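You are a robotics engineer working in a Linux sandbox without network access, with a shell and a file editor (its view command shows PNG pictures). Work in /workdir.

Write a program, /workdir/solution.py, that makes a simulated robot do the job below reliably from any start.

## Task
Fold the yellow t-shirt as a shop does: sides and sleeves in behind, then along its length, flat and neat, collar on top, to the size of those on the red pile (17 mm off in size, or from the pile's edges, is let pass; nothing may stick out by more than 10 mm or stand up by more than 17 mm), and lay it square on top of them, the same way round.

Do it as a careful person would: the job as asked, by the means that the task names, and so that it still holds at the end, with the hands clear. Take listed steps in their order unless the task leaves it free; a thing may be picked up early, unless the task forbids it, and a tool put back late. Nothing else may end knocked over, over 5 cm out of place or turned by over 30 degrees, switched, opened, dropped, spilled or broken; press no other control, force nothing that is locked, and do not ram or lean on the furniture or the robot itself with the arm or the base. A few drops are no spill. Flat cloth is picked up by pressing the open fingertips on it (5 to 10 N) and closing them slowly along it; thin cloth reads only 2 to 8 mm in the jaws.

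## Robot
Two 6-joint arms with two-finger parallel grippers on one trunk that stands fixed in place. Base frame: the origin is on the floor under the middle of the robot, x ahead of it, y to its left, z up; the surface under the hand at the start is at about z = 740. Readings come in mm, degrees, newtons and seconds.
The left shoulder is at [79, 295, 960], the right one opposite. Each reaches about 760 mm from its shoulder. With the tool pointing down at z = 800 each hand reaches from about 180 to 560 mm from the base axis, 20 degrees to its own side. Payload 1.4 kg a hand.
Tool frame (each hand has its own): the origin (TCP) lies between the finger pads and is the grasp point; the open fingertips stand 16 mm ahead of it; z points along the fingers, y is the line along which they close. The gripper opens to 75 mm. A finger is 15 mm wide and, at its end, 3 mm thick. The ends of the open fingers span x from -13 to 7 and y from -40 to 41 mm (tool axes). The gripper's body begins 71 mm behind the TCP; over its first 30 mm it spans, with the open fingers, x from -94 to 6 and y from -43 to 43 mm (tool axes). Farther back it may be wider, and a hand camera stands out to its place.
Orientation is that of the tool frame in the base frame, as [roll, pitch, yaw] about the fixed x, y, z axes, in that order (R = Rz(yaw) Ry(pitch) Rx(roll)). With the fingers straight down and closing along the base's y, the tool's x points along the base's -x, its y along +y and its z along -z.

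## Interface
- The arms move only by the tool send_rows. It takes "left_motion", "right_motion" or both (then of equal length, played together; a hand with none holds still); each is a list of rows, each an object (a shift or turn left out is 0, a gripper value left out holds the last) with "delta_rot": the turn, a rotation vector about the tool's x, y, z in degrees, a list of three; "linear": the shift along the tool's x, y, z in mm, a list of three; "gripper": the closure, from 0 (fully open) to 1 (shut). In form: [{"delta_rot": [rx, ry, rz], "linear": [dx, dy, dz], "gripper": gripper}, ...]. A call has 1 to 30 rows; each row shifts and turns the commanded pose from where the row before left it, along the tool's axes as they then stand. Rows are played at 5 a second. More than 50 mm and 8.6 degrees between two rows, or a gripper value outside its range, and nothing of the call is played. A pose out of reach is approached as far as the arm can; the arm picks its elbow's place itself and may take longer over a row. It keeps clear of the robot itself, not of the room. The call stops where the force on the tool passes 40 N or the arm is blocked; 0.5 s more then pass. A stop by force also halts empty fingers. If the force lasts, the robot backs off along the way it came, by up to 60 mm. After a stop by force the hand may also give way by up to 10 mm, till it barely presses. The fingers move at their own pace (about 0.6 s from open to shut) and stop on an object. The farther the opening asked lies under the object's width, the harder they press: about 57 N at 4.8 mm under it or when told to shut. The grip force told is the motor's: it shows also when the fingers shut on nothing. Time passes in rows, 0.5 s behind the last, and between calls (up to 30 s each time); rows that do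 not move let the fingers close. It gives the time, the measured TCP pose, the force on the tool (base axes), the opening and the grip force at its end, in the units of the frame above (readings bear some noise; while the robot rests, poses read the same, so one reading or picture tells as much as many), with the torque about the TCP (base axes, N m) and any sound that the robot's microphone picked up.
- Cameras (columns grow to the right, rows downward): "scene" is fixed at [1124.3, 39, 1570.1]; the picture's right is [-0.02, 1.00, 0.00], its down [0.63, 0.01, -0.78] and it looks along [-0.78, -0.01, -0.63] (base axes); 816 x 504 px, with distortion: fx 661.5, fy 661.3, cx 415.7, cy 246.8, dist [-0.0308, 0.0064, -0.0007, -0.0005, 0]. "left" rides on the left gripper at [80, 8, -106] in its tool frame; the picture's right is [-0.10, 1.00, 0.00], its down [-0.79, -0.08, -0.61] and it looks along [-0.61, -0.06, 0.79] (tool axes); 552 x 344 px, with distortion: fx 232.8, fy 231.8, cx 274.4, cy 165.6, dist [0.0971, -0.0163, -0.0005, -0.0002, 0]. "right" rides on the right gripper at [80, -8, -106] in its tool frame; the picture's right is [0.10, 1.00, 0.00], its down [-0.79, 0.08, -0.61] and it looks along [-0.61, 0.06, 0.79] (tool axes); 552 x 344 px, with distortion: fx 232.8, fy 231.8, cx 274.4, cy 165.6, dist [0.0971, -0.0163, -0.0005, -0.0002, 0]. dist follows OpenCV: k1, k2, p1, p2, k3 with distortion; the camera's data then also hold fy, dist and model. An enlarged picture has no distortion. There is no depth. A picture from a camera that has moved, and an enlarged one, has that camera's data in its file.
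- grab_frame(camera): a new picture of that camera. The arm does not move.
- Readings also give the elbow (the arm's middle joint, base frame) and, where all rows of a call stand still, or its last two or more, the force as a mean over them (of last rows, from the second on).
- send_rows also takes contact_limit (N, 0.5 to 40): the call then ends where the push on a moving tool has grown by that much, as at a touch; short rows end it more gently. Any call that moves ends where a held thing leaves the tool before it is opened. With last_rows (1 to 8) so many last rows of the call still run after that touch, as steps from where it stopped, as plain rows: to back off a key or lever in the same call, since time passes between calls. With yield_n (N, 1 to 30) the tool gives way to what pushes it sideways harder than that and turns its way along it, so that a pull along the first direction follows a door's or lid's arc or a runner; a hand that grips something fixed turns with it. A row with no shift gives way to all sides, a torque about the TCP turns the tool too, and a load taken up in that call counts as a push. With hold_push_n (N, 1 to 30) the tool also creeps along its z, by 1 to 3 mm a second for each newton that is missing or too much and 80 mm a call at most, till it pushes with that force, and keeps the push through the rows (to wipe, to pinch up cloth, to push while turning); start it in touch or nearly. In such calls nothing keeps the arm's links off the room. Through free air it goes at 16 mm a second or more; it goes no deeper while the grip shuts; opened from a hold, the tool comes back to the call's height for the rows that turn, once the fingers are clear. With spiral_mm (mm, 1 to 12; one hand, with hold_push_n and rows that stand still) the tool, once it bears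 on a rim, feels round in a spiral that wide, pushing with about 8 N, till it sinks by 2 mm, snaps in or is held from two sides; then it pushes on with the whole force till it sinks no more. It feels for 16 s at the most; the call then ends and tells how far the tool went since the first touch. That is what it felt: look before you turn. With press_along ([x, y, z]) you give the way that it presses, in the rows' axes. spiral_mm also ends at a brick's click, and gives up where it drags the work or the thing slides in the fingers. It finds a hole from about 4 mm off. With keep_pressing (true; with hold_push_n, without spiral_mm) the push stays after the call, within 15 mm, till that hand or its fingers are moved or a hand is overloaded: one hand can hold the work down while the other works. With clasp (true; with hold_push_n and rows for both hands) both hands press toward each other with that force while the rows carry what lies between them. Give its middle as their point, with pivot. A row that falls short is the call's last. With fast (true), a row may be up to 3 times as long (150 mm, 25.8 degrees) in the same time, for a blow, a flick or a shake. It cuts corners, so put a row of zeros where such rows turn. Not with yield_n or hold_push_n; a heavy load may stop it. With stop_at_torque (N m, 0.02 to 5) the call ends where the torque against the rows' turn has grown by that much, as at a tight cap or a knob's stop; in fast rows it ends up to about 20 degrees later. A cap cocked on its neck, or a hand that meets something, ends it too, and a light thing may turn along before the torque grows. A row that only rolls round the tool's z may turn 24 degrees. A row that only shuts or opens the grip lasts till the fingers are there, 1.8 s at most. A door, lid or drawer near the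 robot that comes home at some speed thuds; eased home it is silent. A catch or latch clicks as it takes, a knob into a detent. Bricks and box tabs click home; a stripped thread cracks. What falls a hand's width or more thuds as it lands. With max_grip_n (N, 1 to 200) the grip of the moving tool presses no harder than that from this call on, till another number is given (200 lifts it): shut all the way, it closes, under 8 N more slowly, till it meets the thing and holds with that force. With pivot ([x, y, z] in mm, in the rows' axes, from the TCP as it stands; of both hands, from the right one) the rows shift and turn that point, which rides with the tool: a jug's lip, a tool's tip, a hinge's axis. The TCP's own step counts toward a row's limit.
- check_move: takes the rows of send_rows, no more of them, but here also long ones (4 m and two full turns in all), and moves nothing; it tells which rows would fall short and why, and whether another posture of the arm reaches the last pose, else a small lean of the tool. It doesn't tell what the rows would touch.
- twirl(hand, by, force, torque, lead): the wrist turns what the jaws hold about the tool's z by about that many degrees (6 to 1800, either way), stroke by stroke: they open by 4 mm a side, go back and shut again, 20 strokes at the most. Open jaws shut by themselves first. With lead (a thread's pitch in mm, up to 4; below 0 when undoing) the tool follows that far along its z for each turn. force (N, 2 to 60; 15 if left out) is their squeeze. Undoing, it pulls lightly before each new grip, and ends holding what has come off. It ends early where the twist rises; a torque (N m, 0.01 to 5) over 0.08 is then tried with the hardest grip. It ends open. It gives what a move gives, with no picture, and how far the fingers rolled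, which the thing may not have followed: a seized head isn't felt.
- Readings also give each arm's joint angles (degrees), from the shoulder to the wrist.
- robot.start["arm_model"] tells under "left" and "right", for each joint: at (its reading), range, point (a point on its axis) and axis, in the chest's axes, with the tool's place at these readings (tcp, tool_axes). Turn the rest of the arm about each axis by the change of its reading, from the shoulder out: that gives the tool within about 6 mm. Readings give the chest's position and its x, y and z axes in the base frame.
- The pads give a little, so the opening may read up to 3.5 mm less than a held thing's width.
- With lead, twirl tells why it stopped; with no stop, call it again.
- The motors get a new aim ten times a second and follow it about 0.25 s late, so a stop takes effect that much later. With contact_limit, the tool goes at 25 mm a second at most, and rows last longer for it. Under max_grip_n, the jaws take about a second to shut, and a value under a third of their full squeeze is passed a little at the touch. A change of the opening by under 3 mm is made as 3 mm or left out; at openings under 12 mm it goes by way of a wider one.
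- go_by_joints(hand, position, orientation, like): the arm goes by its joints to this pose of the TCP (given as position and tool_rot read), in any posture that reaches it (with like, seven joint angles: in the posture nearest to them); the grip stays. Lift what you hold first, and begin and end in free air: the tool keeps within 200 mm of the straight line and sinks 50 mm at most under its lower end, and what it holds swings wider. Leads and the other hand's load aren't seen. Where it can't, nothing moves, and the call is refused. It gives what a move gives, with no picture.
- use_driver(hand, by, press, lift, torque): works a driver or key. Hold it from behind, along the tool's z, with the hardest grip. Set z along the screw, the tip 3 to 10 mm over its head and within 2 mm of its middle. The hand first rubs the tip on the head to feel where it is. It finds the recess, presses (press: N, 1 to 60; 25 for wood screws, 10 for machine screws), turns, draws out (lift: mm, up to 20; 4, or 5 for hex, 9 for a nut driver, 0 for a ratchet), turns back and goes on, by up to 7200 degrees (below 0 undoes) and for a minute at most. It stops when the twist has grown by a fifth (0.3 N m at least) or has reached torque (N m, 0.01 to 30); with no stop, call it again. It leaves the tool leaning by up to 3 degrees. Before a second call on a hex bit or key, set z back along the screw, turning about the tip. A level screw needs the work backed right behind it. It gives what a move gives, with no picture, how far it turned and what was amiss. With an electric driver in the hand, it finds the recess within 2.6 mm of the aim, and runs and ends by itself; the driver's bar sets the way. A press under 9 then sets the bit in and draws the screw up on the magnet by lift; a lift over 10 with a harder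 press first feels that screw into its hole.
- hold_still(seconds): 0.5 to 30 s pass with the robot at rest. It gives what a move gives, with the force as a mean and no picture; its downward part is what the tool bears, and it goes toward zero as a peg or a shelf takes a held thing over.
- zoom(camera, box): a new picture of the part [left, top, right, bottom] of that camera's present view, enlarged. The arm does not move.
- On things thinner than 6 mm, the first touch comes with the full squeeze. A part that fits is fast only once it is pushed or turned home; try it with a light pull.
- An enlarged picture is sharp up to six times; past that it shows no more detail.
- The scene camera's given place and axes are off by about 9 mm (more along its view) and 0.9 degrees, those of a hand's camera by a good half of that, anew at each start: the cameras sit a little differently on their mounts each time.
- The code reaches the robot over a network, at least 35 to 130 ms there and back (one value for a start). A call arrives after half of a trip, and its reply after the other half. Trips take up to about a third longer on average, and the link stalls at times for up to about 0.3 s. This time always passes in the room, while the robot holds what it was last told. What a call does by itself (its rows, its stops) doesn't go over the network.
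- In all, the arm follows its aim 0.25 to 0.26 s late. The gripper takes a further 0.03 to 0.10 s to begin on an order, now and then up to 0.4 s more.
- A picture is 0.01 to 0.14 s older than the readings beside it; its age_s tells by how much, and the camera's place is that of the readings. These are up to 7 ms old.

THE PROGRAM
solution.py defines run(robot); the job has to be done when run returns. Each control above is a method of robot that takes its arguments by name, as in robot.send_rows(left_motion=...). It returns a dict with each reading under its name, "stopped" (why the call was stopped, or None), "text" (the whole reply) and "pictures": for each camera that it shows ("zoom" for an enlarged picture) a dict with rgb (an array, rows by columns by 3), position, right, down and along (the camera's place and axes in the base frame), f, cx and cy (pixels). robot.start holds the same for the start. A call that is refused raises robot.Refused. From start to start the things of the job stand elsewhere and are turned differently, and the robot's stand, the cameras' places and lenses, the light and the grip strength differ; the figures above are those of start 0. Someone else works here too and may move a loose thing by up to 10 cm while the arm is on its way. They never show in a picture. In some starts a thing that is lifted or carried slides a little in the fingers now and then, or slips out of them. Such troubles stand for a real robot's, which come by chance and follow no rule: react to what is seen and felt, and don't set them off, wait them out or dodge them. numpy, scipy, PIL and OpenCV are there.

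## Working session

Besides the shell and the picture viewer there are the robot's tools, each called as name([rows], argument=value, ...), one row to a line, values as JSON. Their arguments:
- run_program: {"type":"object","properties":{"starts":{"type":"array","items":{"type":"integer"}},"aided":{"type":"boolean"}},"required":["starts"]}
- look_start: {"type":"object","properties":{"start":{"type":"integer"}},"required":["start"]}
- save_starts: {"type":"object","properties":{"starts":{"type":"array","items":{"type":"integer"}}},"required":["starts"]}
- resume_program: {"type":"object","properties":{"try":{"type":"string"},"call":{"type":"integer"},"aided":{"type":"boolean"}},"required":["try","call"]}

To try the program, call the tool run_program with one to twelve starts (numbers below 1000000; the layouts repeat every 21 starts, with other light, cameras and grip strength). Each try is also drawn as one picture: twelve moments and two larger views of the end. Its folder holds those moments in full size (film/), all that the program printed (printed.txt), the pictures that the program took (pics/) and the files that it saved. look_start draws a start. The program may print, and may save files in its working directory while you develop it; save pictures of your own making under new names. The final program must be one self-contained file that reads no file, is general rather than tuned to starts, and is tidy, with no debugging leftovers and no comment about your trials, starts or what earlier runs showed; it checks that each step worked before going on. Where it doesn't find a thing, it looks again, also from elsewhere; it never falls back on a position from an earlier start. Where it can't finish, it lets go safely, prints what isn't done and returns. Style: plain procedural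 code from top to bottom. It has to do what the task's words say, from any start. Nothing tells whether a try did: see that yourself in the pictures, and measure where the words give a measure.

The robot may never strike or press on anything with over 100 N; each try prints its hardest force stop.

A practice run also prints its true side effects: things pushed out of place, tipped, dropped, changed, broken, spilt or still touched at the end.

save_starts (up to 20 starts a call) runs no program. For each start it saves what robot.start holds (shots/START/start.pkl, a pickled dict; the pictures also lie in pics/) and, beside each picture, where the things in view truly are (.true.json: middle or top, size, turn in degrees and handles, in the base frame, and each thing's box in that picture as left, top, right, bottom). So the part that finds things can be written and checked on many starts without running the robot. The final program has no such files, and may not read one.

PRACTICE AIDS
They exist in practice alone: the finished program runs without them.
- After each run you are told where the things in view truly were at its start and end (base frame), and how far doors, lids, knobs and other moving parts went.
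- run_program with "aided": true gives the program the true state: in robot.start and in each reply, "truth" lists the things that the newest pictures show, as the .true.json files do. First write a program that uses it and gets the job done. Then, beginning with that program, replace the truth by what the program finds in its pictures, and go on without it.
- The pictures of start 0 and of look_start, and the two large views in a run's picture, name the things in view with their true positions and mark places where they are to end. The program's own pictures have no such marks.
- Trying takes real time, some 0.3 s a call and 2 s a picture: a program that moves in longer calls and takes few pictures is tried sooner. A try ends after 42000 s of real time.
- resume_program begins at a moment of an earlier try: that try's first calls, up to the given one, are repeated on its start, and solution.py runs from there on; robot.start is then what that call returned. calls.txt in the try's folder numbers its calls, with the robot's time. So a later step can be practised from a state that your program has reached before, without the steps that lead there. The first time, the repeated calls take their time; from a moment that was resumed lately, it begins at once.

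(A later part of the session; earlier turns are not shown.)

```bash
cd /workdir/dev; cat parts/p5_fold.py parts/p6_pile.py
```

```text
# ---------------------------------------------------------------- folding

SIDE_GRIPS = np.array([[-140.0, 190], [-420, 145]])       # about where a sleeve and the hem are pinched
SIDE_SLACK = np.array([48.0, 32])                        # so much of the flap goes into its bend, there
SHOULDER_GRIPS = mirrored([SHIRT_LENGTH / 2 - 32, 78])   # from the middle of the strip


def arc(start, end, level, last_height):
    """A flat arc that turns a flap over without pulling at the cloth that lies."""
    share = np.linspace(0, 1, 9)
    heights = last_height * share + (10 + 0.3 * length(end - start)) * np.sin(np.pi * share)
    return at_height(start + (end - start) * (1 - np.cos(np.pi * share[:, None])) / 2, level + heights)


def plan_pull(bot, pose, grips, ends, last_height, combs):
    """The move that pinches at two grips and turns the cloth over to these ends, all in the frame of a pose.

    Each of `combs` tells how far the opened fingers go on and up, to lay the flap's edge flat.
    """
    starts, ends = to_table(pose, grips), to_table(pose, ends)
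    way = unit((ends - starts).mean(0))
    tracks = [arc(start, end, bot.table_z, last_height) for start, end in zip(starts, ends)]
    move = easiest(plan_move(bot, dict(zip(hands, tracks)), dict.fromkeys(hands, bearing(way)), np.zeros(len(tracks[0])), (30, 25),
                             {hand: np.r_[on * way, up] for hand, (on, up) in zip(hands, combs)}) for hands in (HANDS, HANDS[::-1]))
    move.follows = np.eye(2) - 2 * np.outer(way, way)
    return move


def pull_cost(bot, poses, grips, ends):
    """Roughly how hard that move is at each of many poses."""
    way = unit(np.mean(ends - grips, 0))
    costs = []
    for hands in (HANDS, HANDS[::-1]):
        places = dict(zip(hands, np.moveaxis(placed(poses, ends + 20 * way), 1, 0)))
        costs.append(pinching_cost(bot, hands, poses, grips, bearing(way))
                     + ease(pair_room(bot, places), *(laying_room(bot, hand, places[hand]) for hand in hands)))
    return np.min(costs, 0)


def side_cost(bot, poses, side):
    ends = SIDE_GRIPS * [1, -1] + np.outer(bot.pile.size[1] + SIDE_SLACK - 15, [0, 1])
    return pull_cost(bot, poses, SIDE_GRIPS * [1, side], ends * [1, side])


def collar_ends(bot, grips, strip_length):
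    """Where grips at the shoulders of the strip, given from its middle, go when it is folded along its length."""
    return grips * [-1, 1] + [strip_length - 2 * (bot.pile.size[0] - 3), 0]


def pack_after(bot, strips):
    """The poses of the pack that strips with their middles at these poses give."""
    return moved(strips, SHIRT_LENGTH / 2 - 1.5 * bot.pile.size[0] - 5, 0, 180)


def pack_price(bot, packs):
    """What it adds to the work that the pack lies at these poses; it can be slid, and turned a little, at a price."""
    aside = from_table(bot.pile.pose, packs[:, :2])[:, 1]
    sliding = 1.5 + (wrap(packs[:, 2] - bot.pile.pose[2]) / 25) ** 2 + np.maximum(210 - np.abs(aside), 0) / 30
    return ease(lying_room(bot, placed(packs, corners_of(bot.pile.size)))) + np.minimum(0.4 * tow_cost(bot, packs), sliding)


def length_cost(bot, strips):
    """Roughly how hard it is to fold strips at these poses along their length and to bring the pack to the pile."""
    return pull_cost(bot, strips, SHOULDER_GRIPS, collar_ends(bot, SHOULDER_GRIPS, SHIRT_LENGTH)) + pack_price(bot, pack_after(bot, strips))


def strip_price(bot, poses):
    """What it adds to the work that the shirt lies at these poses when its sides are in; it can be slid, at a price."""
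    return np.minimum(0.3 * length_cost(bot, moved(poses, -SHIRT_LENGTH / 2)), 2 + np.abs(wrap(poses[:, 2] - bot.pile.pose[2] - 180)) / 120)


def folding_cost(bot, poses):
    """How hard it is to fold a shirt that lies flat at these poses."""
    sides = [side_cost(bot, poses, side) for side in (1, -1)]
    return np.minimum(*sides) + 0.6 * np.minimum(np.maximum(*sides), 4) + strip_price(bot, poses)


def folded_edge(bot, shirt, pose, side):
    """The straight edge on one side of a shirt, as the pose of its point beside the collar."""
    x, y = from_table(pose, shirt.outline).T
    on_edge = (side * y > 20) & (x > 25 - SHIRT_LENGTH) & (x < -45)
    if on_edge.sum() > 40:
        slope, offset = np.polyfit(x[on_edge], y[on_edge], 1)
        dev_say("edge", side, "at collar %.0f hem %.0f" % (side * offset, side * (offset - 430 * slope)), "rough %.1f" % np.abs(y[on_edge] - slope * x[on_edge] - offset).max())  #DEV
        if np.std(y[on_edge] - slope * x[on_edge]) < 8 and abs(slope) < 0.1 and abs(side * (offset - 100 * slope) - bot.pile.size[1] / 2) < 25:
            return moved(pose, 0, offset, np.degrees(np.arctan(slope)))
    raise Spoilt("a side is not folded in straight")


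def edge_beyond(bot, views, line, side):
    """By some views, how far an edge of the cloth that faces to one side lies beyond a line: at the hem and at the collar."""
    grid = np.moveaxis(np.mgrid[15 - SHIRT_LENGTH:-40:8, -45:75], 0, -1)
    places = at_height(to_table(line, grid * [1, side]), bot.table_z + 7).astype(np.float32)
    points = []
    for view in views:
        bare, yellow, _ = np.moveaxis(seen_at(bot, view, view.masks, places) > 127, -1, 0)
        points.append(grid[:, :-14][yellow[:, :-14] & ~yellow[:, 1:-13] & bare[:, 6:-8] & bare[:, 14:]])
    x, y = np.vstack(points).T
    dev_edge(bot, side, x, y)  #DEV
    if len(x) < 8:
        return None
    return least_squares(lambda ends: np.r_[(np.interp(x, [-SHIRT_LENGTH, 0], ends) - y) / 5, np.diff(ends) / 15],
                         [np.median(y)] * 2, loss="cauchy").x


def onto_line(bot, marks, line, side, other_edge):
    """The shifts of the hands, still holding a side's flap, that roll its fold onto a line."""
    views = [snap(bot, hand) for hand in marks]
    beyond = edge_beyond(bot, views, line, side)
    if beyond is None:
        return {hand: mark - tip_now(bot, hand) - np.r_[12 * side * heading(line[2] + 90), 0] for hand, mark in marks.items()}
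    opposite = None if other_edge is None else edge_beyond(bot, views, other_edge, -side)
    dev_say("   beyond", beyond, "opposite", opposite)  #DEV
    beyond = beyond + (0 if opposite is None else np.clip(opposite.mean(), -20, 20))
    pulls = {hand: 2 * np.interp(from_table(line, mark[:2])[0], [-SHIRT_LENGTH, 0], beyond) for hand, mark in marks.items()}
    return {hand: np.r_[-side * np.clip(pull, -20, 40) * heading(line[2] + 90), 0] for hand, pull in pulls.items()}


def find_unfolded(bot, pose, folded_side):
    """Look at a shirt that should lie flat near a pose, but for one folded side (0 for none)."""
    shirt = find_shirt(bot, to_table(pose, SHIRT_CORNERS), 5)
    pose = flat_pose(shirt, pose, RIM_Y * folded_side < 55, 13)
    if pose is None:
        raise Spoilt("the shirt no longer lies flat")
    return shirt, pose


def find_strip(bot, pose):
    """Look at the shirt, which should lie near a pose with both sides in; gives it with the pose of its middle and its size."""
    wanted = np.array([SHIRT_LENGTH, bot.pile.size[1]])
    strip = find_shirt(bot, to_table(pose, corners_of(wanted + 40)), 7)
    pose, size = measure_folded(strip, pose[2])
    dev_folded(bot, strip, pose, size)  #DEV
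    if (np.abs(size - wanted) > [45, 22]).any():
        raise Spoilt("the sides are not folded in to the pile's width")
    return strip, pose, size


def try_move(bot, shirt, pose, cost_at, plan_at):
    """Do the move that `plan_at` plans, or else slide the shirt to where it is easier.

    Tells whether the move was done (None after a slide), and gives the pose at which the shirt is to be looked for.
    """
    move = plan_at(pose)
    dev_say("try at", pose, "strain %.1f" % move.strain, "rough %.1f" % cost_at(pose[None])[0])  #DEV
    if move.strain > EASY or cost_at(pose[None])[0] > EASY + 5:
        goal = make_way(bot, shirt, pose, cost_at, plan_at, move.strain)
        if goal is not None:
            return None, goal
        if move.strain > 5 * EASY:
            raise Spoilt("the shirt is not folded: the arms can't reach round it")
    return carry_out(bot, move), pose


def fold_side(bot, shirt, pose, side, folded_side):
    """Fold one side in with its sleeve; gives the pose at which the shirt then lies."""
    misses, width = 0, bot.pile.size[1]
    for _ in range(8):
        other_edge = folded_edge(bot, shirt, pose, folded_side) if folded_side else None
        line = moved(other_edge, 0, side * width, side * 0.7) if folded_side else moved(pose, 0, side * width / 2)
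        grips = grips_near(shirt, pose, np.array([sleeve_tip(shirt, pose, side), HEM_CORNER * [1, side]]), 13 + 3 * misses)
        ends = from_table(pose, to_table(line, from_table(line, to_table(pose, grips)) * [1, -1] + np.outer(SIDE_SLACK, [0, side])))

        def cost_at(poses):
            return pull_cost(bot, poses, grips, ends) + (strip_price(bot, poses) if folded_side else 0.4 * np.minimum(side_cost(bot, poses, -side), 4))

        def plan_at(pose):
            move = plan_pull(bot, pose, grips, ends, 22, [(25, 8), (25, -3)])
            move.kind, move.opening = "side", 26 + 5 * misses
            move.trim = lambda bot, marks: onto_line(bot, marks, line, side, other_edge)
            dev_line(line, side)  #DEV
            return move

        done, pose = try_move(bot, shirt, pose, cost_at, plan_at)
        if done:
            return pose
        misses += done is not None
        shirt, pose = find_unfolded(bot, pose, folded_side)
    raise Spoilt("a side is not folded in")


def fold_length(bot, pose):
    """Fold the collar end of the long strip, whose middle is near this pose, over its hem; gives the pose of the pack."""
    misses = 0
    for _ in range(8):
        strip, pose, size = find_strip(bot, pose)
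        grips = grips_near(strip, pose, mirrored(size / 2 - [12, 0]), 15 + 3 * misses)

        def plan_at(pose):
            move = plan_pull(bot, pose, grips, collar_ends(bot, grips, size[0]), 28, [(28, -6)] * 2)
            move.kind, move.opening, move.trim = "length", 32 + 4 * misses, onto_marks
            move.strain += 0.7 * pack_price(bot, pack_after(bot, pose[None]))[0]
            return move

        done, pose = try_move(bot, strip, pose, lambda poses: length_cost(bot, poses), plan_at)
        if done:
            return pack_after(bot, pose)
        misses += done is not None
    raise Spoilt("the shirt is not folded along its length")


def fold(bot, shirt, pose):
    """Fold a shirt that lies flat and face down; gives the pose of the pack, which has the collar on top."""
    first = min((1, -1), key=lambda side: side_cost(bot, pose[None], side)[0])
    pose = fold_side(bot, shirt, pose, first, 0)
    shirt, pose = find_unfolded(bot, pose, first)
    pose = fold_side(bot, shirt, pose, -first, first)
    return fold_length(bot, moved(pose, -SHIRT_LENGTH / 2))
# ---------------------------------------------------------------- onto the pile

HIGHEST = PILE_HEIGHT / 2 + 17                           # above the pile, for any part of the pack
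BITE = 9.0                                               # a pinch so near the pack's edge takes all its layers
# Places on the pack's rim by which it can be nudged, in halves of its size.
NUDGE_GRIPS = np.array([[-1, y] for y in (-0.75, -0.4, 0, 0.4, 0.75)] + [[x, y] for x in (-0.5, -0.1, 0.35) for y in (-1, 1)])


def find_pack(bot, pose, level):
    """Look at the folded shirt, which should lie on a level near a pose; gives it with its pose and its size."""
    seen = find_shirt(bot, to_table(pose, corners_of(bot.pile.size + 40)), level + 12 - bot.table_z)
    pack = whole_thickness(bot, seen, 1, level)
    pose, size = measure_folded(pack, pose[2])
    dev_folded(bot, pack, pose, size)  #DEV
    if (size - bot.pile.size > [30, 30]).any() or (size - bot.pile.size < [-45, -22]).any():
        raise Spoilt("the shirt is not folded to the pile's size")
    return pack, pose, size


def tow_grips(bot, poses):
    """Where packs at these poses have to be pinched, in their own frame, so that they follow straight to the pile."""
    ahead, aside = from_table(bot.pile.pose, poses[:, :2]).T
    return np.c_[-12 - 70 * ahead / np.maximum(np.abs(aside), 1), -np.sign(aside) * (bot.pile.size[1] / 2 - BITE)]


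def tow_cost(bot, poses):
    """Roughly how hard it is to draw packs at these poses onto the pile. They should lie beside it, a little ahead."""
    grips = tow_grips(bot, poses)
    starts, ends = moved(poses, grips[:, :1], grips[:, 1:])[:, :2], to_table(bot.pile.pose, grips)
    reach = np.min([ease(pinching_room(bot, hand, starts, poses[:, 2] + 90) + 15, 735 - length(ends - bot.arms[hand].root[:2]))
                    for hand in HANDS], 0)
    gap = np.abs(from_table(bot.pile.pose, poses[:, :2])[:, 1]) - bot.pile.size[1]
    return reach + ((grips[:, 0] + 45) / 25) ** 2 + ((gap - 55) / 50) ** 2 + (wrap(poses[:, 2] - bot.pile.pose[2]) / 5) ** 2


def plan_tow(bot, pose, grip):
    """The move by which a hand draws the pack up onto the pile, with the pinched side lifted clear of the pile's edge.

    The pack creeps toward its collar on the way, which is allowed for.
    """
    start, end = to_table(pose, grip), to_table(bot.pile.pose, grip - [9, 0])
    total = max(length(end - start), 170)
    gone = np.r_[0, 0, np.linspace(15, total - 50, 6), total - np.array([31, 19, 7, 0])]
    heights = np.r_[-PILE_HEIGHT, -17, np.interp(gone[2:-4], [15, 55, 110, total - 50], [12, 42, 72, 85]), 81, 64, 42, 14]
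    track = at_height(start + np.outer(gone / total, end - start), bot.pile.top + heights)
    turns = wrap(bot.pile.pose[2] - pose[2]) * gone / total
    move = easiest(plan_move(bot, {hand: track}, {hand: pose[2] + 90}, turns, (12, 8)) for hand in HANDS)
    move.kind, move.opening, move.follows, move.trim = "tow", 50.0, np.eye(2), onto_marks
    move.strain += 0.7 * tow_cost(bot, pose[None])[0]
    return move


def tow_onto_pile(bot, pose):
    """Bring the pack, which lies near this pose, beside the pile and then onto it."""
    find_pile(bot)
    misses = 0
    for _ in range(8):
        pack, pose, size = find_pack(bot, pose, bot.table_z)
        pose = moved(pose, max(bot.pile.size[0] - size[0], 0) / 2)       # a collar that is turned up falls back on the way

        def plan_at(at):
            return plan_tow(bot, at, grips_near(pack, pose, tow_grips(bot, at[None]) * [1, 1.3], BITE + 2 * misses)[0])

        done, goal = try_move(bot, pack, pose, lambda poses: tow_cost(bot, poses), plan_at)
        if done:
            return
        misses, pose = misses + (done is not None), goal
    raise Spoilt("the folded shirt is not on the pile")


def plan_nudge(bot, pack, pose, size):
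    """The short pull at its rim that brings the pack most nearly square on the pile; None if none helps.

    Drawn at a grip, the pack turns as a trailer does.
    """
    corners = corners_of(size)
    wanted = from_table(pose, to_table(bot.pile.pose, corners)) - corners
    pulls = np.mgrid[-70:71:2, -70:71:2].reshape(2, -1).T.astype(float)
    options = []
    for grip, place in zip(grips_near(pack, pose, size / 2 * NUDGE_GRIPS, BITE), NUDGE_GRIPS):
        turns = (grip[0] * pulls[:, 1] - grip[1] * pulls[:, 0]) / (85 ** 2 + length(grip) ** 2)
        left = wanted - pulls[:, None] - turns[:, None, None] * ((corners - grip)[:, ::-1] * [-1, 1])
        errors = np.sqrt((left ** 2).sum(-1).mean(1)) + 1000 * (unit(pulls) @ unit(grip) < 0.2)
        options.append((errors.min(), grip, pulls[errors.argmin()], 0 if place[0] == -1 else 90))
    for error, grip, pull, across in sorted(options, key=lambda option: option[0]):
        if error < 0.8 * np.sqrt((wanted ** 2).sum(1).mean()) and off_pile(bot, to_table(pose, grip)) < -8:
            start, end = to_table(pose, [grip, grip + pull])
            move = plan_draw(bot, [start], [end], bot.pile.top, pose[2] + across, wrap(bot.pile.pose[2] - pose[2]))
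            move.kind, move.opening, move.trim = "nudge", 46.0, onto_marks
            dev_say("nudge", grip, pull, "left %.1f" % error, "strain %.1f" % move.strain)  #DEV
            if move.strain < 2 * EASY:
                return move


def heights_of(bot, pack, pose):
    """Points of the pack on the pile with their heights above it: where the pattern of the cloth agrees between the views."""
    def blur(layers, width):
        return ndimage.gaussian_filter(layers, (0, width, width)[-layers.ndim:])

    grid = to_table(pose, np.moveaxis(np.mgrid[-130:131:2, -110:111:2], 0, -1))
    lights = [np.log(view.rgb[..., :2].mean(-1, dtype=np.float32) + 4) for view in pack.views]
    levels, agreement = np.arange(0, 71, 2.0), []
    for z in levels:
        points = at_height(grid, bot.pile.top + z).astype(np.float32)
        seen = np.array([seen_at(bot, view, view.masks, points)[..., 1] > 127 for view in pack.views], np.float32)
        light = seen * [seen_at(bot, view, light, points) for view, light in zip(pack.views, lights)]
        pattern = seen * (blur(light, 0.7) / (blur(seen, 0.7) + 1e-6) - blur(light, 3) / (blur(seen, 3) + 1e-6))
        pattern /= np.sqrt(blur(pattern ** 2, 5) + 1e-5)
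        agreement.append(blur(pattern.sum(0) ** 2 - (pattern ** 2).sum(0), 5) / (blur(seen.sum(0) ** 2 - seen.sum(0), 5) + 0.5))
    sure = (np.max(agreement, 0) > 0.4) & (map_value(pack.distance, grid) < -8)
    heights = levels[np.argmax(agreement, 0)]
    patches, _ = ndimage.label(sure & (ndimage.morphological_gradient(heights, 3) < 9))
    kept = (patches > 0) & (np.bincount(patches.ravel())[patches] > 400)
    return at_height(grid[kept], heights[kept])


def pat(bot, place):
    """Press the half-open fingertips on the pack near a place, with both well inside its rim."""
    x, y = from_table(bot.pile.pose, place)
    jaws = 90 if bot.pile.size[0] / 2 - abs(x) < bot.pile.size[1] / 2 - abs(y) else 0
    inside = bot.pile.size / 2 - 20 - 15 * heading(jaws)
    track = at_height(to_table(bot.pile.pose, np.clip([[x, y]] * 2, -inside, inside)), bot.pile.top + np.array([4, 9]))
    move = easiest(plan_move(bot, {hand: track}, {hand: bot.pile.pose[2] + jaws}, np.zeros(2), (25, 30)) for hand in HANDS)
    ways = move.strain < 2 * EASY and come_down(bot, move.paths, (45, 12), 40)
    dev_say("PAT", from_table(bot.pile.pose, place), "strain %.1f" % move.strain)  #DEV
    if ways:
        (hand, path), = move.paths.items()
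        play(bot, {hand: ways[hand] + [path[0]] + [pushing(bot.arms[hand], path[0], [0, 0, -force]) for force in (3, 6, 6)]}, speed=200)
        regain_aim(bot)
        play(bot, backed_off(bot, {hand: joints_now(bot, hand)}, (1, 40, 110)), speed=np.array([200, 200, 400]))


def peaks_of(points):
    """The places of the highest few of these points of the pack, where they stand up."""
    points, peaks = points[points[:, 2] > HIGHEST - 6], []
    while len(points) and len(peaks) < 3:
        top = points[points[:, 2] >= points[:, 2].max() - 2, :2]
        peaks.append(top[length(top - top.mean(0)).argmin()])
        points = points[length(points[:, :2] - peaks[-1]) > 50]
    return peaks


def faults_of(bot, pack, pose, size, points):
    """What is amiss with the pack on the pile, of which these points of its top are known."""
    corners = from_table(bot.pile.pose, to_table(pose, corners_of(size)))
    red = np.all([colour_map(bot, pack.views, 2, z) for z in (bot.table_z + 5, bot.pile.top)], 0) & (pack.distance > 22)
    checks = {"it is not of the pile's size": np.abs(size - bot.pile.size).max() > 15,
              "it is not square on the pile": np.abs(corners - corners_of(bot.pile.size)).max() > 16 or red.sum() > 250,
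              "cloth sticks out": off_box(from_table(pose, pack.outline), -size / 2, size / 2).max() > 10,
              "cloth stands up": (points[:, 2] > HIGHEST + 2).sum() > 20,
              "the collar is not on top": not shows_front(bot, pack, moved(pose, size[0] / 2 - 4), bot.pile.top + 15)}
    dev_verdict(bot, pack, pose, size, points, corners, red)  #DEV
    return [fault for fault, found in checks.items() if found]


def tidy_on_pile(bot):
    """Nudge the pack till it lies square on the pile, and pat it flat; gives what is then still amiss."""
    nudges = pats = 0
    while True:
        pack, pose, size = find_pack(bot, bot.pile.pose, bot.pile.top)
        off = np.abs(from_table(bot.pile.pose, to_table(pose, corners_of(size))) - corners_of(size)).max()
        dev_say("ON PILE", from_table(bot.pile.pose, pose[:2]), "turn %.1f" % wrap(pose[2] - bot.pile.pose[2]), "size", size, "off %.1f" % off)  #DEV
        move = off > 9 + nudges and nudges < 5 and plan_nudge(bot, pack, pose, size)
        if move:
            carry_out(bot, move)
            nudges += 1
            continue
        points = heights_of(bot, pack, pose)
        dev_heights(bot, pose, points)  #DEV
        if pats == 2 or not peaks_of(points):
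            return faults_of(bot, pack, pose, size, points)
        for peak in peaks_of(points):
            pat(bot, peak)
        pats += 1
```

```bash
cd /workdir/dev; cat parts/p4_spread.py parts/p2z_shape.py
```

```text
# ---------------------------------------------------------------- spreading the shirt

LONGEST_HANG = 520.0
TUG_GRIPS = mirrored([-10, 80])                          # on the shoulders, beside the collar


def way_up(first, top, level, hang, count=6):
    """Places through which a hand lifts cloth till it hangs free above `top`, and the share of the way."""
    share = np.linspace(0, 1, count + 1)
    heights = first[2] + 30 + (level + hang + 15 - first[2] - 30) * (1 - (1 - share) ** 1.3)
    return np.vstack([first, at_height(first[:2] + (top - first[:2]) * share[:, None] ** 1.3, heights)]), np.r_[0, share]


def way_down(lay, level, hang, run):
    """Places through which a hand lays hanging cloth out behind it; it draws the cloth at first and ends steeply."""
    share = np.array([0.87, 0.72, 0.56, 0.4, 0.26, 0.13, 0.05, 0])
    return at_height(lay[:2] - run * share[:, None] ** 1.35 * heading(lay[2]), level + 15 + hang * share)


def plan_draw_out(bot, grip, jaws, level):
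    """The move that lifts the shirt at one grip and lays it out in a line, so that its lowest point trails."""
    lays = all_poses(bot)
    lying = [[-x, y] for x in (120, 300, 470) for y in (-90, 90)]
    lays = lays[lying_room(bot, placed(lays, lying)).min(1) > -60]
    tops = moved(lays, -LONGEST_HANG)[:, :2]
    common = ease(lying_room(bot, placed(lays, lying)), off_platform(tops) - 30) + length(tops - grip) / 1500
    for ends in ([[0, 0], [-410, 40]], [[0, 0], [-480, -40]]):
        common += np.min([pinching_cost(bot, hands, lays, ends, None) for hands in (HANDS, HANDS[::-1])], 0) / 2
    options = []
    for hand in HANDS:
        cost = common + ease(laying_room(bot, hand, lays[:, :2]), pinching_room(bot, hand, grip[None]),
                             lifting_room(bot, hand, at_height(tops, bot.table_z + LONGEST_HANG + 15)))
        options += [(cost[i], hand, lays[i], tops[i]) for i in best_few(lays, cost, 3)]
    for _, hand, lay, top in sorted(options, key=lambda option: option[0]):
        track = np.vstack([way_up(at_height(grip, level), top, bot.table_z, LONGEST_HANG)[0],
                           way_down(lay, bot.table_z, LONGEST_HANG, LONGEST_HANG)])
        move = plan_move(bot, {hand: track}, {hand: jaws}, np.zeros(len(track)), (50, 1000))
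        if move.strain < UNFIT - 3:
            move.kind, move.lay, move.lying = "line", lay, to_table(lay, lying + [[20, 0], [-LONGEST_HANG, 0]])
            move.speeds = np.r_[150, [480] * 6, [400] * 5, [260] * 3]
            return move


def swing_to(hands, apart, lays, side):
    """How far the line between two hands turns, without their crossing, from the bearing `apart` to its place in each lay."""
    ahead = 90 * SIDE[hands[0]]
    return wrap(lays[..., 2] + 90 * side - ahead) - wrap(apart - ahead)


def laying_cost(bot, hands, lays, side, cloth):
    """How hard it is for two hands to lay hanging cloth out, the first hand ending on this side (1 left) of each lay."""
    ends, tops = (dict(zip(hands, np.moveaxis(placed(lays, mirrored([x, side * cloth.span / 2])), 1, 0))) for x in (0, -cloth.run))
    cost = ease(pair_room(bot, ends), pair_room(bot, tops))
    for hand in hands:
        cost += ease(710 - length(ends[hand] - bot.arms[hand].root[:2]), off_platform(ends[hand]) - 40, off_platform(tops[hand]) - 15,
                     lifting_room(bot, hand, at_height(tops[hand], bot.table_z + cloth.hang + 15)) + 10)
    return cost


def plan_lay(bot, hands, grips, jaws, lay, side, cloth):
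    """The move that lifts cloth at two grips and lays it out."""
    apart = grips[0] - grips[1]
    swing = swing_to(hands, bearing(apart), lay, side)
    up, share = way_up(at_height(grips.mean(0), bot.table_z), moved(lay, -cloth.run)[:2], bot.table_z, cloth.hang)
    middles = np.vstack([up, way_down(lay, bot.table_z, cloth.hang, cloth.run)])
    share = np.r_[share, np.ones(len(middles) - len(share))]
    spans = length(apart) + (cloth.span - length(apart)) * share
    halves = at_height(heading(bearing(apart) + swing * share) * spans[:, None] / 2, 0)
    move = plan_move(bot, dict(zip(hands, (middles + halves, middles - halves))), dict(zip(hands, jaws)), swing * share,
                     cloth.slack, dict.fromkeys(hands, np.r_[cloth.comb * heading(lay[2]), 0]))
    move.lay, move.speeds = lay, np.r_[150, [min(cloth.hang + 60, 380)] * (len(middles) - 5), [200] * 3]
    return move


def plan_spread(bot, kind, grips, jaws, cloth, lying, wanted):
    """The best move that lifts the shirt at two grips, stretches it and lays it out behind the hands; None if there is none.

    `lying` are points of the cloth in the frame of a lay in which the first grip ends on the left.
    `wanted(lays, side)` gives the further cost of each lay in which the first grip ends on that side.
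    """
    options = []
    for side in (1, -1):
        lays = all_poses(bot)
        rooms = lying_room(bot, placed(lays, np.vstack([lying * [1, side], mirrored([-cloth.run, 120])])))
        lays, rooms = lays[rooms.min(1) > -50], rooms[rooms.min(1) > -50]
        common = ease(rooms) + wanted(lays, side)
        for hands in (HANDS, HANDS[::-1]):
            cost = (common + laying_cost(bot, hands, lays, side, cloth) + pinching_cost(bot, hands, np.zeros((1, 3)), grips, None)
                    + 0.5 * (swing_to(hands, bearing(grips[0] - grips[1]), lays, side) / 120) ** 2)
            options += [(cost[i], hands, side, lays[i]) for i in best_few(lays, cost, 4)]
    best = None
    for cost, hands, side, lay in sorted(options, key=lambda option: option[0])[:8]:
        if best and best.cost < cost + 1.5:
            break
        move = plan_lay(bot, hands, grips, jaws, lay, side, cloth)
        move.kind, move.side, move.cost, move.lying = kind, side, cost + move.strain / 3, to_table(lay, lying * [1, side])
        if move.strain < UNFIT - 3 and (best is None or move.cost < best.cost):
            best = move
    return best


def regrip_cost(bot, poses, grips, jaws=None):
    return np.min([pinching_cost(bot, hands, poses, grips, jaws) for hands in (HANDS, HANDS[::-1])], 0)


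def plan_by_ends(bot, shirt, ends):
    """Spread a shirt that lies in a line by its two ends; if the first is a cuff, the shoulders come to trail."""
    grips, jaws = zip(*(grip_at_tip(shirt, end) for end in ends))
    cloth = SimpleNamespace(span=max(length(grips[0] - grips[1]) + 30, 450), hang=320, run=335, slack=(50, 70), comb=0)
    lying = np.vstack([mirrored(point) for point in ((10, 250), (-160, 200), (-310, 140))])

    def wanted(lays, side):
        return sum(regrip_cost(bot, lays, [[-175, way * 165], [-280, -way * 90]]) for way in (1, -1)) / 2

    return plan_spread(bot, "ends", np.array(grips), jaws, cloth, lying, wanted)


def shoulder_grips(shirt, pose, farthest):
    """Two places just inside the shoulders, as far from the collar as both run on unfolded, and that distance."""
    steps, facing = np.arange(7, farthest // 4 + 3), outward(shirt.outline, 4)
    runs = [(length(shirt.outline - to_table(pose, [0, side * 53])).argmin() + side * steps) % len(facing) for side in (1, -1)]
    unfolded = np.all([np.abs(side * wrap(facing[run] - pose[2]) - 33) < 32 for side, run in zip((1, -1), runs)], 0)
    last = max(np.cumprod(unfolded).sum() - 3, 0)
    return np.array([shirt.outline[run[last]] - 14 * heading(facing[run[last]]) for run in runs]), 4.0 * steps[last]


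def plan_by_shoulders(bot, shirt, pose, face_up, lays_done):
    """Lay the shirt out flat by its shoulders, if possible face down and where it is easily folded."""
    grips, distance = shoulder_grips(shirt, pose, 80 if face_up else 124)
    x, y = -13 - 0.42 * distance, 47 + 0.9 * distance
    dev_say("shoulders at", x, y, from_table(pose, grips))  #DEV
    cloth = SimpleNamespace(span=max(2 * y, length(grips[0] - grips[1])) + 8, hang=SHIRT_LENGTH + x, run=SHIRT_LENGTH + x + 45,
                            slack=(35, 30), comb=25)

    def wanted(lays, side):
        if face_up == (side < 0):
            return folding_cost(bot, moved(lays, -x)) + 0.3 * np.minimum(regrip_cost(bot, lays, TUG_GRIPS - [x - 10, 0]), 10)
        return 8 + 8 * lays_done + regrip_cost(bot, lays, mirrored([0, 125]), 0)

    move = plan_spread(bot, "shoulders", grips, [pose[2]] * 2, cloth, LYING_RIM - [x, 0], wanted)
    if move:
        move.neck, move.face_up = moved(move.lay, -x)[:2], face_up != (move.side < 0)
    return move


def plan_by_hem(bot, shirt, pose, face_up):
    """Lay the shirt out by the corners of its hem: face down if its face is known, else with the shoulders in reach."""
    grips = grips_near(shirt, pose, mirrored(HEM_CORNER), 13)
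    cloth = SimpleNamespace(span=max(length(grips[0] - grips[1]), 280) + 10, hang=415, run=450, slack=(45, 45), comb=25)
    lying = np.vstack([mirrored(point) for point in ((15, 155), (-130, 160), (-270, 220), (-350, 170), (-420, 60))])

    def wanted(lays, side):
        cost = regrip_cost(bot, lays, mirrored([-370, 125]), 0)
        return np.minimum(cost + 8, 0.7 * folding_cost(bot, moved(lays, -417, 0, 180))) if face_up == (side > 0) else cost + 8

    move = plan_spread(bot, "hem", to_table(pose, grips), [pose[2]] * 2, cloth, lying, wanted)
    if move:
        move.neck, move.face_up = moved(move.lay, -415)[:2], None if face_up is None else face_up != (move.side > 0)
    return move


def plan_tug(bot, shirt, yoke):
    """The short pull beside the collar that draws a ridge out of the yoke of a shirt whose body lies flat; else None."""
    pose = flat_pose(shirt, yoke, HEM_RIM, 0)
    if pose is None or off_box(from_table(pose, yoke[:2]), np.array([-70, -40]), np.array([-7, 40])) > 0:
        return None
    grips = grips_near(shirt, yoke, TUG_GRIPS, 11)
    ends = to_table(pose, grips + [8, from_table(pose, yoke[:2])[1] / 2])
    move = plan_draw(bot, to_table(yoke, grips), ends, bot.table_z - 3, yoke[2], 0)
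    move.kind, move.opening, move.lying, move.neck, move.face_up = "tug", 30.0, to_table(pose, LYING_RIM), pose[:2], False
    dev_say("tug? strain %.1f" % move.strain, from_table(pose, yoke[:2]))  #DEV
    return move if move.strain < 4 * EASY else None


def plan_line(bot, shirt, last):
    """The move that draws the shirt out by a cuff, or else by the sharpest tip that a hand can reach."""
    out_of_reach = np.maximum(25 - np.max([pinching_room(bot, hand, shirt.outline) for hand in HANDS], 0), 0)
    cost = cloth_around(shirt, 40) + out_of_reach / 100
    if last and last.kind == "line":
        cost += 0.001 * from_table(last.lay, shirt.outline)[:, 0]
    else:
        cuff = to_table(match_rim(shirt, CUFF_RIM)[0], HALF_SHIRT[5:7])
        cost += 0.004 * length(shirt.outline[:, None] - cuff).min(1)
    return plan_draw_out(bot, *grip_at_tip(shirt, shirt.outline[cost.argmin()]), bot.table_z)


def plan_off_pile(bot, shirt):
    """The move that takes the shirt off the pile, if most of it lies there; else None."""
    if np.mean(off_pile(bot, shirt.points) < 0) < 0.6:
        return None
    rim = np.maximum(off_pile(bot, shirt.points), map_value(shirt.distance, shirt.points))
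    distance = np.min([length(shirt.points - bot.arms[hand].root[:2]) for hand in HANDS], 0)
    cost = 5 * np.maximum(rim + 35, 0) + 3 * np.maximum(distance - 630, 0) + length(from_table(bot.pile.pose, shirt.points) - [100, 90])
    return plan_draw_out(bot, shirt.points[cost.argmin()], bot.pile.pose[2], bot.pile.top)


def flat_pose(shirt, pose, part, leeway):
    """The pose of a shirt near the given one if this part of its body and shoulders lies flat; else None."""
    pose, _ = match_rim(shirt, BODY_RIM & part, pose[2] + np.arange(-36, 37, 3.0))
    gaps = rim_gaps(shirt, pose)[0]
    dev_say("flat?", pose, "gaps body %.0f yoke %.0f" % (gaps[part & BODY_RIM].max(), gaps[part & (RIM_X > -30)].max(initial=-99)))  #DEV
    return pose if gaps[part & (BODY_RIM | (RIM_X > -30))].max() < 15 + leeway else None


def sleeve_tip(shirt, pose, side):
    """The middle of the outermost part of a sleeve, in the shirt's frame."""
    x, y = from_table(pose, shirt.points).T * [[1], [side]]
    reach = np.max(y, where=x > -270, initial=0)
    return np.array([np.mean(x[(x > -270) & (y > reach - 35)]), side * reach])


def ready_pose(shirt, yoke, leeway):
    """The pose of a shirt, with its neck at `yoke`, that lies flat enough to be folded; else None."""
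    pose = flat_pose(shirt, yoke, True, leeway)
    if pose is None or length(pose[:2] - yoke[:2]) > 22 + leeway:
        return None
    dev_say("sleeves", [sleeve_tip(shirt, pose, side) for side in (1, -1)], "neck", from_table(pose, yoke[:2]))  #DEV
    return pose if min(side * sleeve_tip(shirt, pose, side)[1] for side in (1, -1)) > 172 - 2 * leeway else None


def plan_next_lay(bot, shirt, yoke, face_up, moves):
    """The lay by the shoulders or the hem for a shirt that lies partly open, after these kinds of moves; None if there is none."""
    move = yoke is not None and moves.count("shoulders") < 3 and plan_by_shoulders(bot, shirt, yoke, face_up, moves.count("shoulders"))
    if not move and moves.count("hem") < 3:
        hem = find_hem(shirt)
        move = hem is not None and plan_by_hem(bot, shirt, hem, face_up)
    return move


def spread(bot):
    """Work on the shirt till it lies flat and face down; gives it and its pose."""
    shirt, last, moves = find_shirt(bot, None, 8), None, []
    while bot.reply["time_s"] < PATIENCE:
        move = plan_off_pile(bot, shirt)
        if not move and len(shirt.points) * CELL ** 2 > 65000:
            yoke, face_up = find_yoke(shirt, last and last.neck), last and last.face_up
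            if yoke is not None:
                face_up = shows_front(bot, shirt, yoke, bot.table_z + 3)
            if yoke is not None and not face_up:
                move = moves.count("tug") < 3 and moves[-2:] != ["tug"] * 2 and plan_tug(bot, shirt, yoke)
                pose = None if move else ready_pose(shirt, yoke, 1.5 * max(len(moves) - 3, 0))
                if pose is not None:
                    return shirt, pose
            move = move or plan_next_lay(bot, shirt, yoke, face_up, moves)
        if not move and last and last.kind == "line":
            along = from_table(last.lay, shirt.outline)[:, 0]
            move = np.ptp(along) > 360 and plan_by_ends(bot, shirt, [tip_near(shirt, shirt.outline[i], 25) for i in (along.argmax(), along.argmin())])
        move = move or plan_line(bot, shirt, last)
        if not move:
            raise GiveUp("the shirt is not spread out: no hand can lift it")
        last = move if carry_out(bot, move) else None
        moves = [] if move.kind == "line" else moves + [move.kind]
        shirt = find_shirt(bot, move.lying if last else np.vstack([move.lying, shirt.outline[::20]]))
    raise GiveUp("the shirt is not spread out")
# ---------------------------------------------------------------- the shirt's shape

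PILE_HEIGHT = 42.0
# One half of the flat shirt's outline in its own frame: x toward the collar, from the collar's top.
SHIRT_LENGTH, HALF_WIDTH = 430.0, 155.0
HALF_SHIRT = np.array([[-16.0, 0], [-12, 30], [0, 53], [-38, 134], [-72, 190], [-109, 243], [-189, 201], [-173, 157],
                       [-SHIRT_LENGTH, HALF_WIDTH], [-SHIRT_LENGTH, 0]])
CUFF, HEM_CORNER = HALF_SHIRT[5:7].mean(0), HALF_SHIRT[8]
SHIRT_CORNERS = np.vstack([HALF_SHIRT, HALF_SHIRT[-2::-1] * [1, -1]])
SHIRT_RIM = np.vstack([between(a, b, length(b - a) / 7) for a, b in zip(SHIRT_CORNERS, SHIRT_CORNERS[1:])])
RIM_X, RIM_Y = SHIRT_RIM.T
LYING_RIM = np.vstack([mirrored(point) for point in (*HALF_SHIRT[[2, 3, 5, 8]], (-230, 205), (-330, HALF_WIDTH), (-SHIRT_LENGTH, 50))])
TOP_RIM = RIM_X > -200
YOKE_RIM = RIM_X > -50
HEM_RIM = RIM_X < -270
BODY_RIM = (RIM_X < -235) | (RIM_X > -22)
CUFF_RIM = (SHIRT_RIM @ [-0.47, 0.88] > 238) & TOP_RIM


def outward(outline, reach):
    """Bearings of a counter-clockwise outline's outer side."""
    return bearing(np.roll(outline, -reach, 0) - np.roll(outline, reach, 0)) - 90


def rim_gaps(shirt, pose):
    """For each point of the flat shirt's rim: how far outside the cloth it lies, and how well on the outline (0 to 1)."""
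    places = to_table(pose, SHIRT_RIM)
    nearest = cKDTree(shirt.outline).query(places)[1]
    skew = wrap(outward(shirt.outline, 3)[nearest] - outward(SHIRT_RIM, 2) - pose[2])
    gaps = map_value(shirt.distance, places)
    return gaps, np.exp(-(gaps / 9) ** 2 - (skew / 30) ** 2)


def settle_pose(shirt, pose, points):
    return least_squares(lambda p: map_value(shirt.distance, to_table(p, points)), pose, loss="cauchy", f_scale=4,
                         x_scale=[1, 1, 0.3], max_nfev=25).x


def match_rim(shirt, part, angles=np.arange(0, 360, 3.0)):
    """The pose in which a part of the flat shirt's rim lies best on the outline, and the share of it that does."""
    outline, bearings = shirt.outline[::2], outward(shirt.outline, 3)[::2]
    points, middle = SHIRT_RIM[part], SHIRT_RIM[part].mean(0)
    corner = outline.mean(0) - 600
    peaks = []
    for angle in angles:
        seen, model = np.nonzero(np.abs(wrap(bearings[:, None] - outward(SHIRT_RIM, 2)[part] - angle)) < 20)
        middles = outline[seen] - to_table(np.array([0, 0, angle]), points[model] - middle)
        votes = np.bincount(np.clip((middles - corner) / 6, 0, 199).astype(int) @ [200, 1], minlength=40000)
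        votes = cv2.GaussianBlur(votes.reshape(200, 200).astype(np.float32), (0, 0), 1.1)
        place = corner + 6 * (np.array(np.unravel_index(votes.argmax(), votes.shape)) + 0.5)
        peaks.append((votes.max(), moved(np.r_[place, angle], *-middle)))
    heights = np.array([height for height, _ in peaks])
    summits = np.flatnonzero(heights == ndimage.maximum_filter1d(heights, 7, mode="wrap"))
    poses = [settle_pose(shirt, peaks[i][1], points) for i in summits[np.argsort(-heights[summits])[:5]]]
    shares = [rim_gaps(shirt, pose)[1][part].mean() for pose in poses]
    return poses[np.argmax(shares)], max(shares)


def covered(shirt, pose, low, high):
    """The share of a box, given in the frame of a pose, that is cloth."""
    points = np.mgrid[low[0]:high[0]:10, low[1]:high[1]:10].reshape(2, -1).T
    return (map_value(shirt.distance, to_table(pose, points)) < 0).mean()


def find_neck(shirt):
    """The stretch of the outline that is most like a notch between two sloping shoulders: its misfit and the shirt's pose by it."""
    steps = np.arange(-28, 29)
    stretches = shirt.outline[(np.arange(len(shirt.outline))[:, None] + steps) % len(shirt.outline)]
    found = []
    for half in range(10, 16):
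        right, left = stretches[:, 28 - half], stretches[:, 28 + half]
        across, width = unit(left - right), length(left - right)[:, None] / 2
        x, y = (((stretches - (left + right)[:, None] / 2) * axis[:, None]).sum(-1) for axis in (across[:, ::-1] * [1, -1], across))
        shapes = np.stack([(np.abs(steps) < half) * (1 - (y / width) ** 2), (steps < -half) * (-y - width), (steps > half) * (y - width)], -1)
        sizes = np.clip(-(shapes * x[..., None]).sum(1) / ((shapes ** 2).sum(1) + 1e-9), [9, 0.3, 0.3], [24, 1, 1])
        misses = (x + (shapes * sizes[:, None]).sum(-1)) * np.where(np.abs(steps) <= half + 2, 1, 0.35)
        misfit = np.sqrt((misses ** 2).mean(1)) + np.abs(width[:, 0] - 50) / 25
        best = misfit.argmin()
        found.append((misfit[best], np.r_[(left[best] + right[best]) / 2, bearing(across[best]) - 90]))
    return min(found, key=lambda neck: neck[0])


def find_yoke(shirt, expected):
    """The shirt's pose by its neck and shoulders, or None; less is asked of them near a place where they are expected."""
    misfit, pose = find_neck(shirt)
    dev_say("neck? %.2f" % misfit, pose)  #DEV
    if misfit > (2.6 if expected is not None and length(pose[:2] - expected) < 90 else 1.65):
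        pose, share = max((match_rim(shirt, TOP_RIM & (side * RIM_Y > -90)) for side in (1, -1)), key=lambda match: match[1])
        dev_say("one side? %.2f" % share, pose)  #DEV
        if share < 0.66:
            return None
    return pose if covered(shirt, pose, (-130, -90), (-45, 90)) > 0.85 else None


def find_hem(shirt):
    """The shirt's pose by its hem with both sides, or else with one; None if the outline shows neither."""
    pose, share = match_rim(shirt, HEM_RIM)
    dev_say("hem? %.2f" % share, pose)  #DEV
    if share > 0.7:
        return pose
    pose, share = max((match_rim(shirt, (RIM_X < -425) | ((RIM_X < -300) & (side * RIM_Y > 0))) for side in (1, -1)),
                      key=lambda match: match[1])
    dev_say("hem, one side? %.2f" % share, pose)  #DEV
    return pose if share > 0.83 else None


def cloth_around(shirt, radius):
    """For each point of the outline, the share of a disk round it that is cloth: a quarter at a square corner."""
    counts = cKDTree(shirt.points).query_ball_point(shirt.outline, radius, return_length=True)
    return counts * CELL ** 2 / (np.pi * radius ** 2)


def tip_near(shirt, place, reach):
    """The sharpest point of the outline near a place on it."""
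    distance = length(shirt.outline - place)
    return shirt.outline[np.argmin(np.where(distance < reach, cloth_around(shirt, 40), 1) + 0.001 * distance)]


def grip_at_tip(shirt, tip):
    """Where to pinch a tip of the outline, and the bearing along which the jaws should close."""
    inward = unit(shirt.points[length(shirt.points - tip) < 40].mean(0) - tip)
    return tip + 18 * inward, bearing(inward)


def grips_near(shirt, pose, points, inset):
    """The points nearest to the given ones that lie so far inside the cloth, all in the frame of a pose."""
    inside = from_table(pose, shirt.points[map_value(shirt.distance, shirt.points) < -inset])
    return inside[cKDTree(inside).query(points)[1]]


def measure_folded(shape, angle):
    """A folded shirt with its collar toward about this bearing: the pose of its middle, and its length and width."""
    pose = np.r_[shape.points.mean(0), angle]
    for _ in range(4):
        x, y = from_table(pose, shape.outline).T
        facing = wrap(outward(shape.outline, 4) - pose[2])
        along = (x > x.min() + 25) & (x < x.max() - 45)
        left, right = along & (np.abs(facing - 90) < 40), along & (np.abs(facing + 90) < 40)
        bottom = (np.abs(facing) > 140) & (x < x.min() + 45)
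        if min(left.sum(), right.sum(), bottom.sum()) < 5:
            raise Spoilt("the folded shirt has no clear edges")
        slopes = [np.polyfit(x[side], y[side], 1)[0] for side in (left, right)]
        low, high = np.array([np.median(x[bottom]), np.median(y[right])]), np.array([x.max(), np.median(y[left])])
        pose = moved(pose, *(low + high) / 2, np.degrees(np.arctan(np.mean(slopes))))
    return pose, high - low


def whole_thickness(bot, seen, colour, level):
    """The shape of a folded shirt that lies on a level, with all that its views show at any height of it."""
    shape = shape_of(np.any([seen.patch] + [colour_map(bot, seen.views, colour, level + z) for z in (1, 23)], 0))
    shape.views = [view for view in seen.views if view.camera in HANDS]
    return shape


def seams_ahead(bot, pile, pose):
    """How much of dark seams, as at a neckline, the top of the pile shows in the front half of a pose."""
    grid = at_height(to_table(pose, np.moveaxis(np.mgrid[5:80, -65:66], 0, -1)), bot.table_z + PILE_HEIGHT).astype(np.float32)
    seams = [0.0]
    for view in pile.views:
        red = cv2.erode(seen_at(bot, view, view.masks, grid)[..., 2], disk(12)) > 127
        level = cv2.GaussianBlur(np.log(seen_at(bot, view, view.rgb, grid).sum(-1, dtype=np.float32) + 4), (0, 0), 2)
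        seams += list(cv2.morphologyEx(level, cv2.MORPH_BLACKHAT, disk(10))[red])
    return np.mean(np.square(seams))


def find_pile(bot):
    """Find the top shirt of the red pile: its pose, with x toward its collar, and its size."""
    near = bot.pile and to_table(bot.pile.pose, corners_of(bot.pile.size + 40))
    pile = whole_thickness(bot, find_patch(bot, 2, bot.table_z + 33, near, "red pile"), 2, bot.table_z + PILE_HEIGHT / 2)
    centre, size, angle = cv2.minAreaRect(pile.outline.astype(np.float32))
    angle = max(angle + 90 * (size[1] > size[0]) + np.array([0, 180]), key=lambda angle: seams_ahead(bot, pile, np.r_[centre, angle]))
    pose, size = measure_folded(pile, wrap(angle))
    bot.pile = SimpleNamespace(pose=pose, size=size, top=bot.table_z + PILE_HEIGHT)
    dev_pile(bot)  #DEV


def find_shirt(bot, near=None, height=3):
    shirt = find_patch(bot, 1, bot.table_z + height, near, "yellow shirt")
    dev_look(bot, shirt, height)  #DEV
    return shirt


def close_up(bot, grid):
    """The brightness of a grid of points in space, from an enlarged picture by the hand that sees them best."""
    samples = grid[::14, ::15].reshape(-1, 3)
    postures = {hand: np.vstack([joints_now(bot, hand), bot.lookouts[hand]]) for hand in HANDS}
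    quality = {hand: sight_quality(bot, hand, postures[hand], samples).min(1) + 0.15 * (np.arange(len(postures[hand])) == 0)
               for hand in HANDS}
    hand = max(HANDS, key=lambda hand: quality[hand].max())
    if quality[hand].argmax() > 0:
        travel(bot, {hand: postures[hand][quality[hand].argmax()]})
        regain_aim(bot)
    view = snap(bot, hand)
    settle_view(bot, view)
    place, axes = camera_pose(bot, view)
    pixels = pixels_of(view.lens, (samples - place) @ axes)
    box = np.clip(np.r_[pixels.min(0) - 4, pixels.max(0) + 4], [0, 0, 20, 20], [531, 323, 551, 343])
    picture = bot.robot.zoom(camera=hand, box=box.astype(int).tolist())["pictures"]["zoom"]
    pixels = pixels_of({key: picture[key] for key in ("f", "cx", "cy")}, (grid - place) @ axes @ view.told[1].T @ told_pose(picture)[1])
    light = cv2.GaussianBlur(picture["rgb"][..., :2].mean(-1, dtype=np.float32), (0, 0), 0.8)
    return cv2.remap(light, pixels.astype(np.float32), None, cv2.INTER_LINEAR, borderMode=cv2.BORDER_REPLICATE)


def shows_front(bot, shirt, pose, level):
    """Whether the front of the shirt is on top: its deep neckline shows as two dark arcs well inside the outline."""
    grid = to_table(pose, np.moveaxis(np.mgrid[25:-116:-1, -90:91], 0, -1))
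    picture = close_up(bot, at_height(grid, level))
    light = np.log(cv2.GaussianBlur(picture, (0, 0), 0.8) + 4)
    seams = np.minimum(cv2.morphologyEx(light, cv2.MORPH_BLACKHAT, disk(4)), 0.15) * (map_value(shirt.distance, grid) < -19)
    depth, bend, middle, y = np.meshgrid(np.arange(45, 90.0), np.arange(0.008, 0.02, 0.002), np.arange(-15, 16, 3), np.arange(-30, 31, 2))
    arcs = [ndimage.map_coordinates(seams, [25 + depth - inner - tighter * bend * y ** 2, 90 + middle + y], order=1).mean(-1)
            for inner, tighter in ((0, 1), (13, 1.25))]
    dev_face(bot, pose, picture, np.minimum(*arcs).max())  #DEV
    return np.minimum(*arcs).max() > 0.042
```

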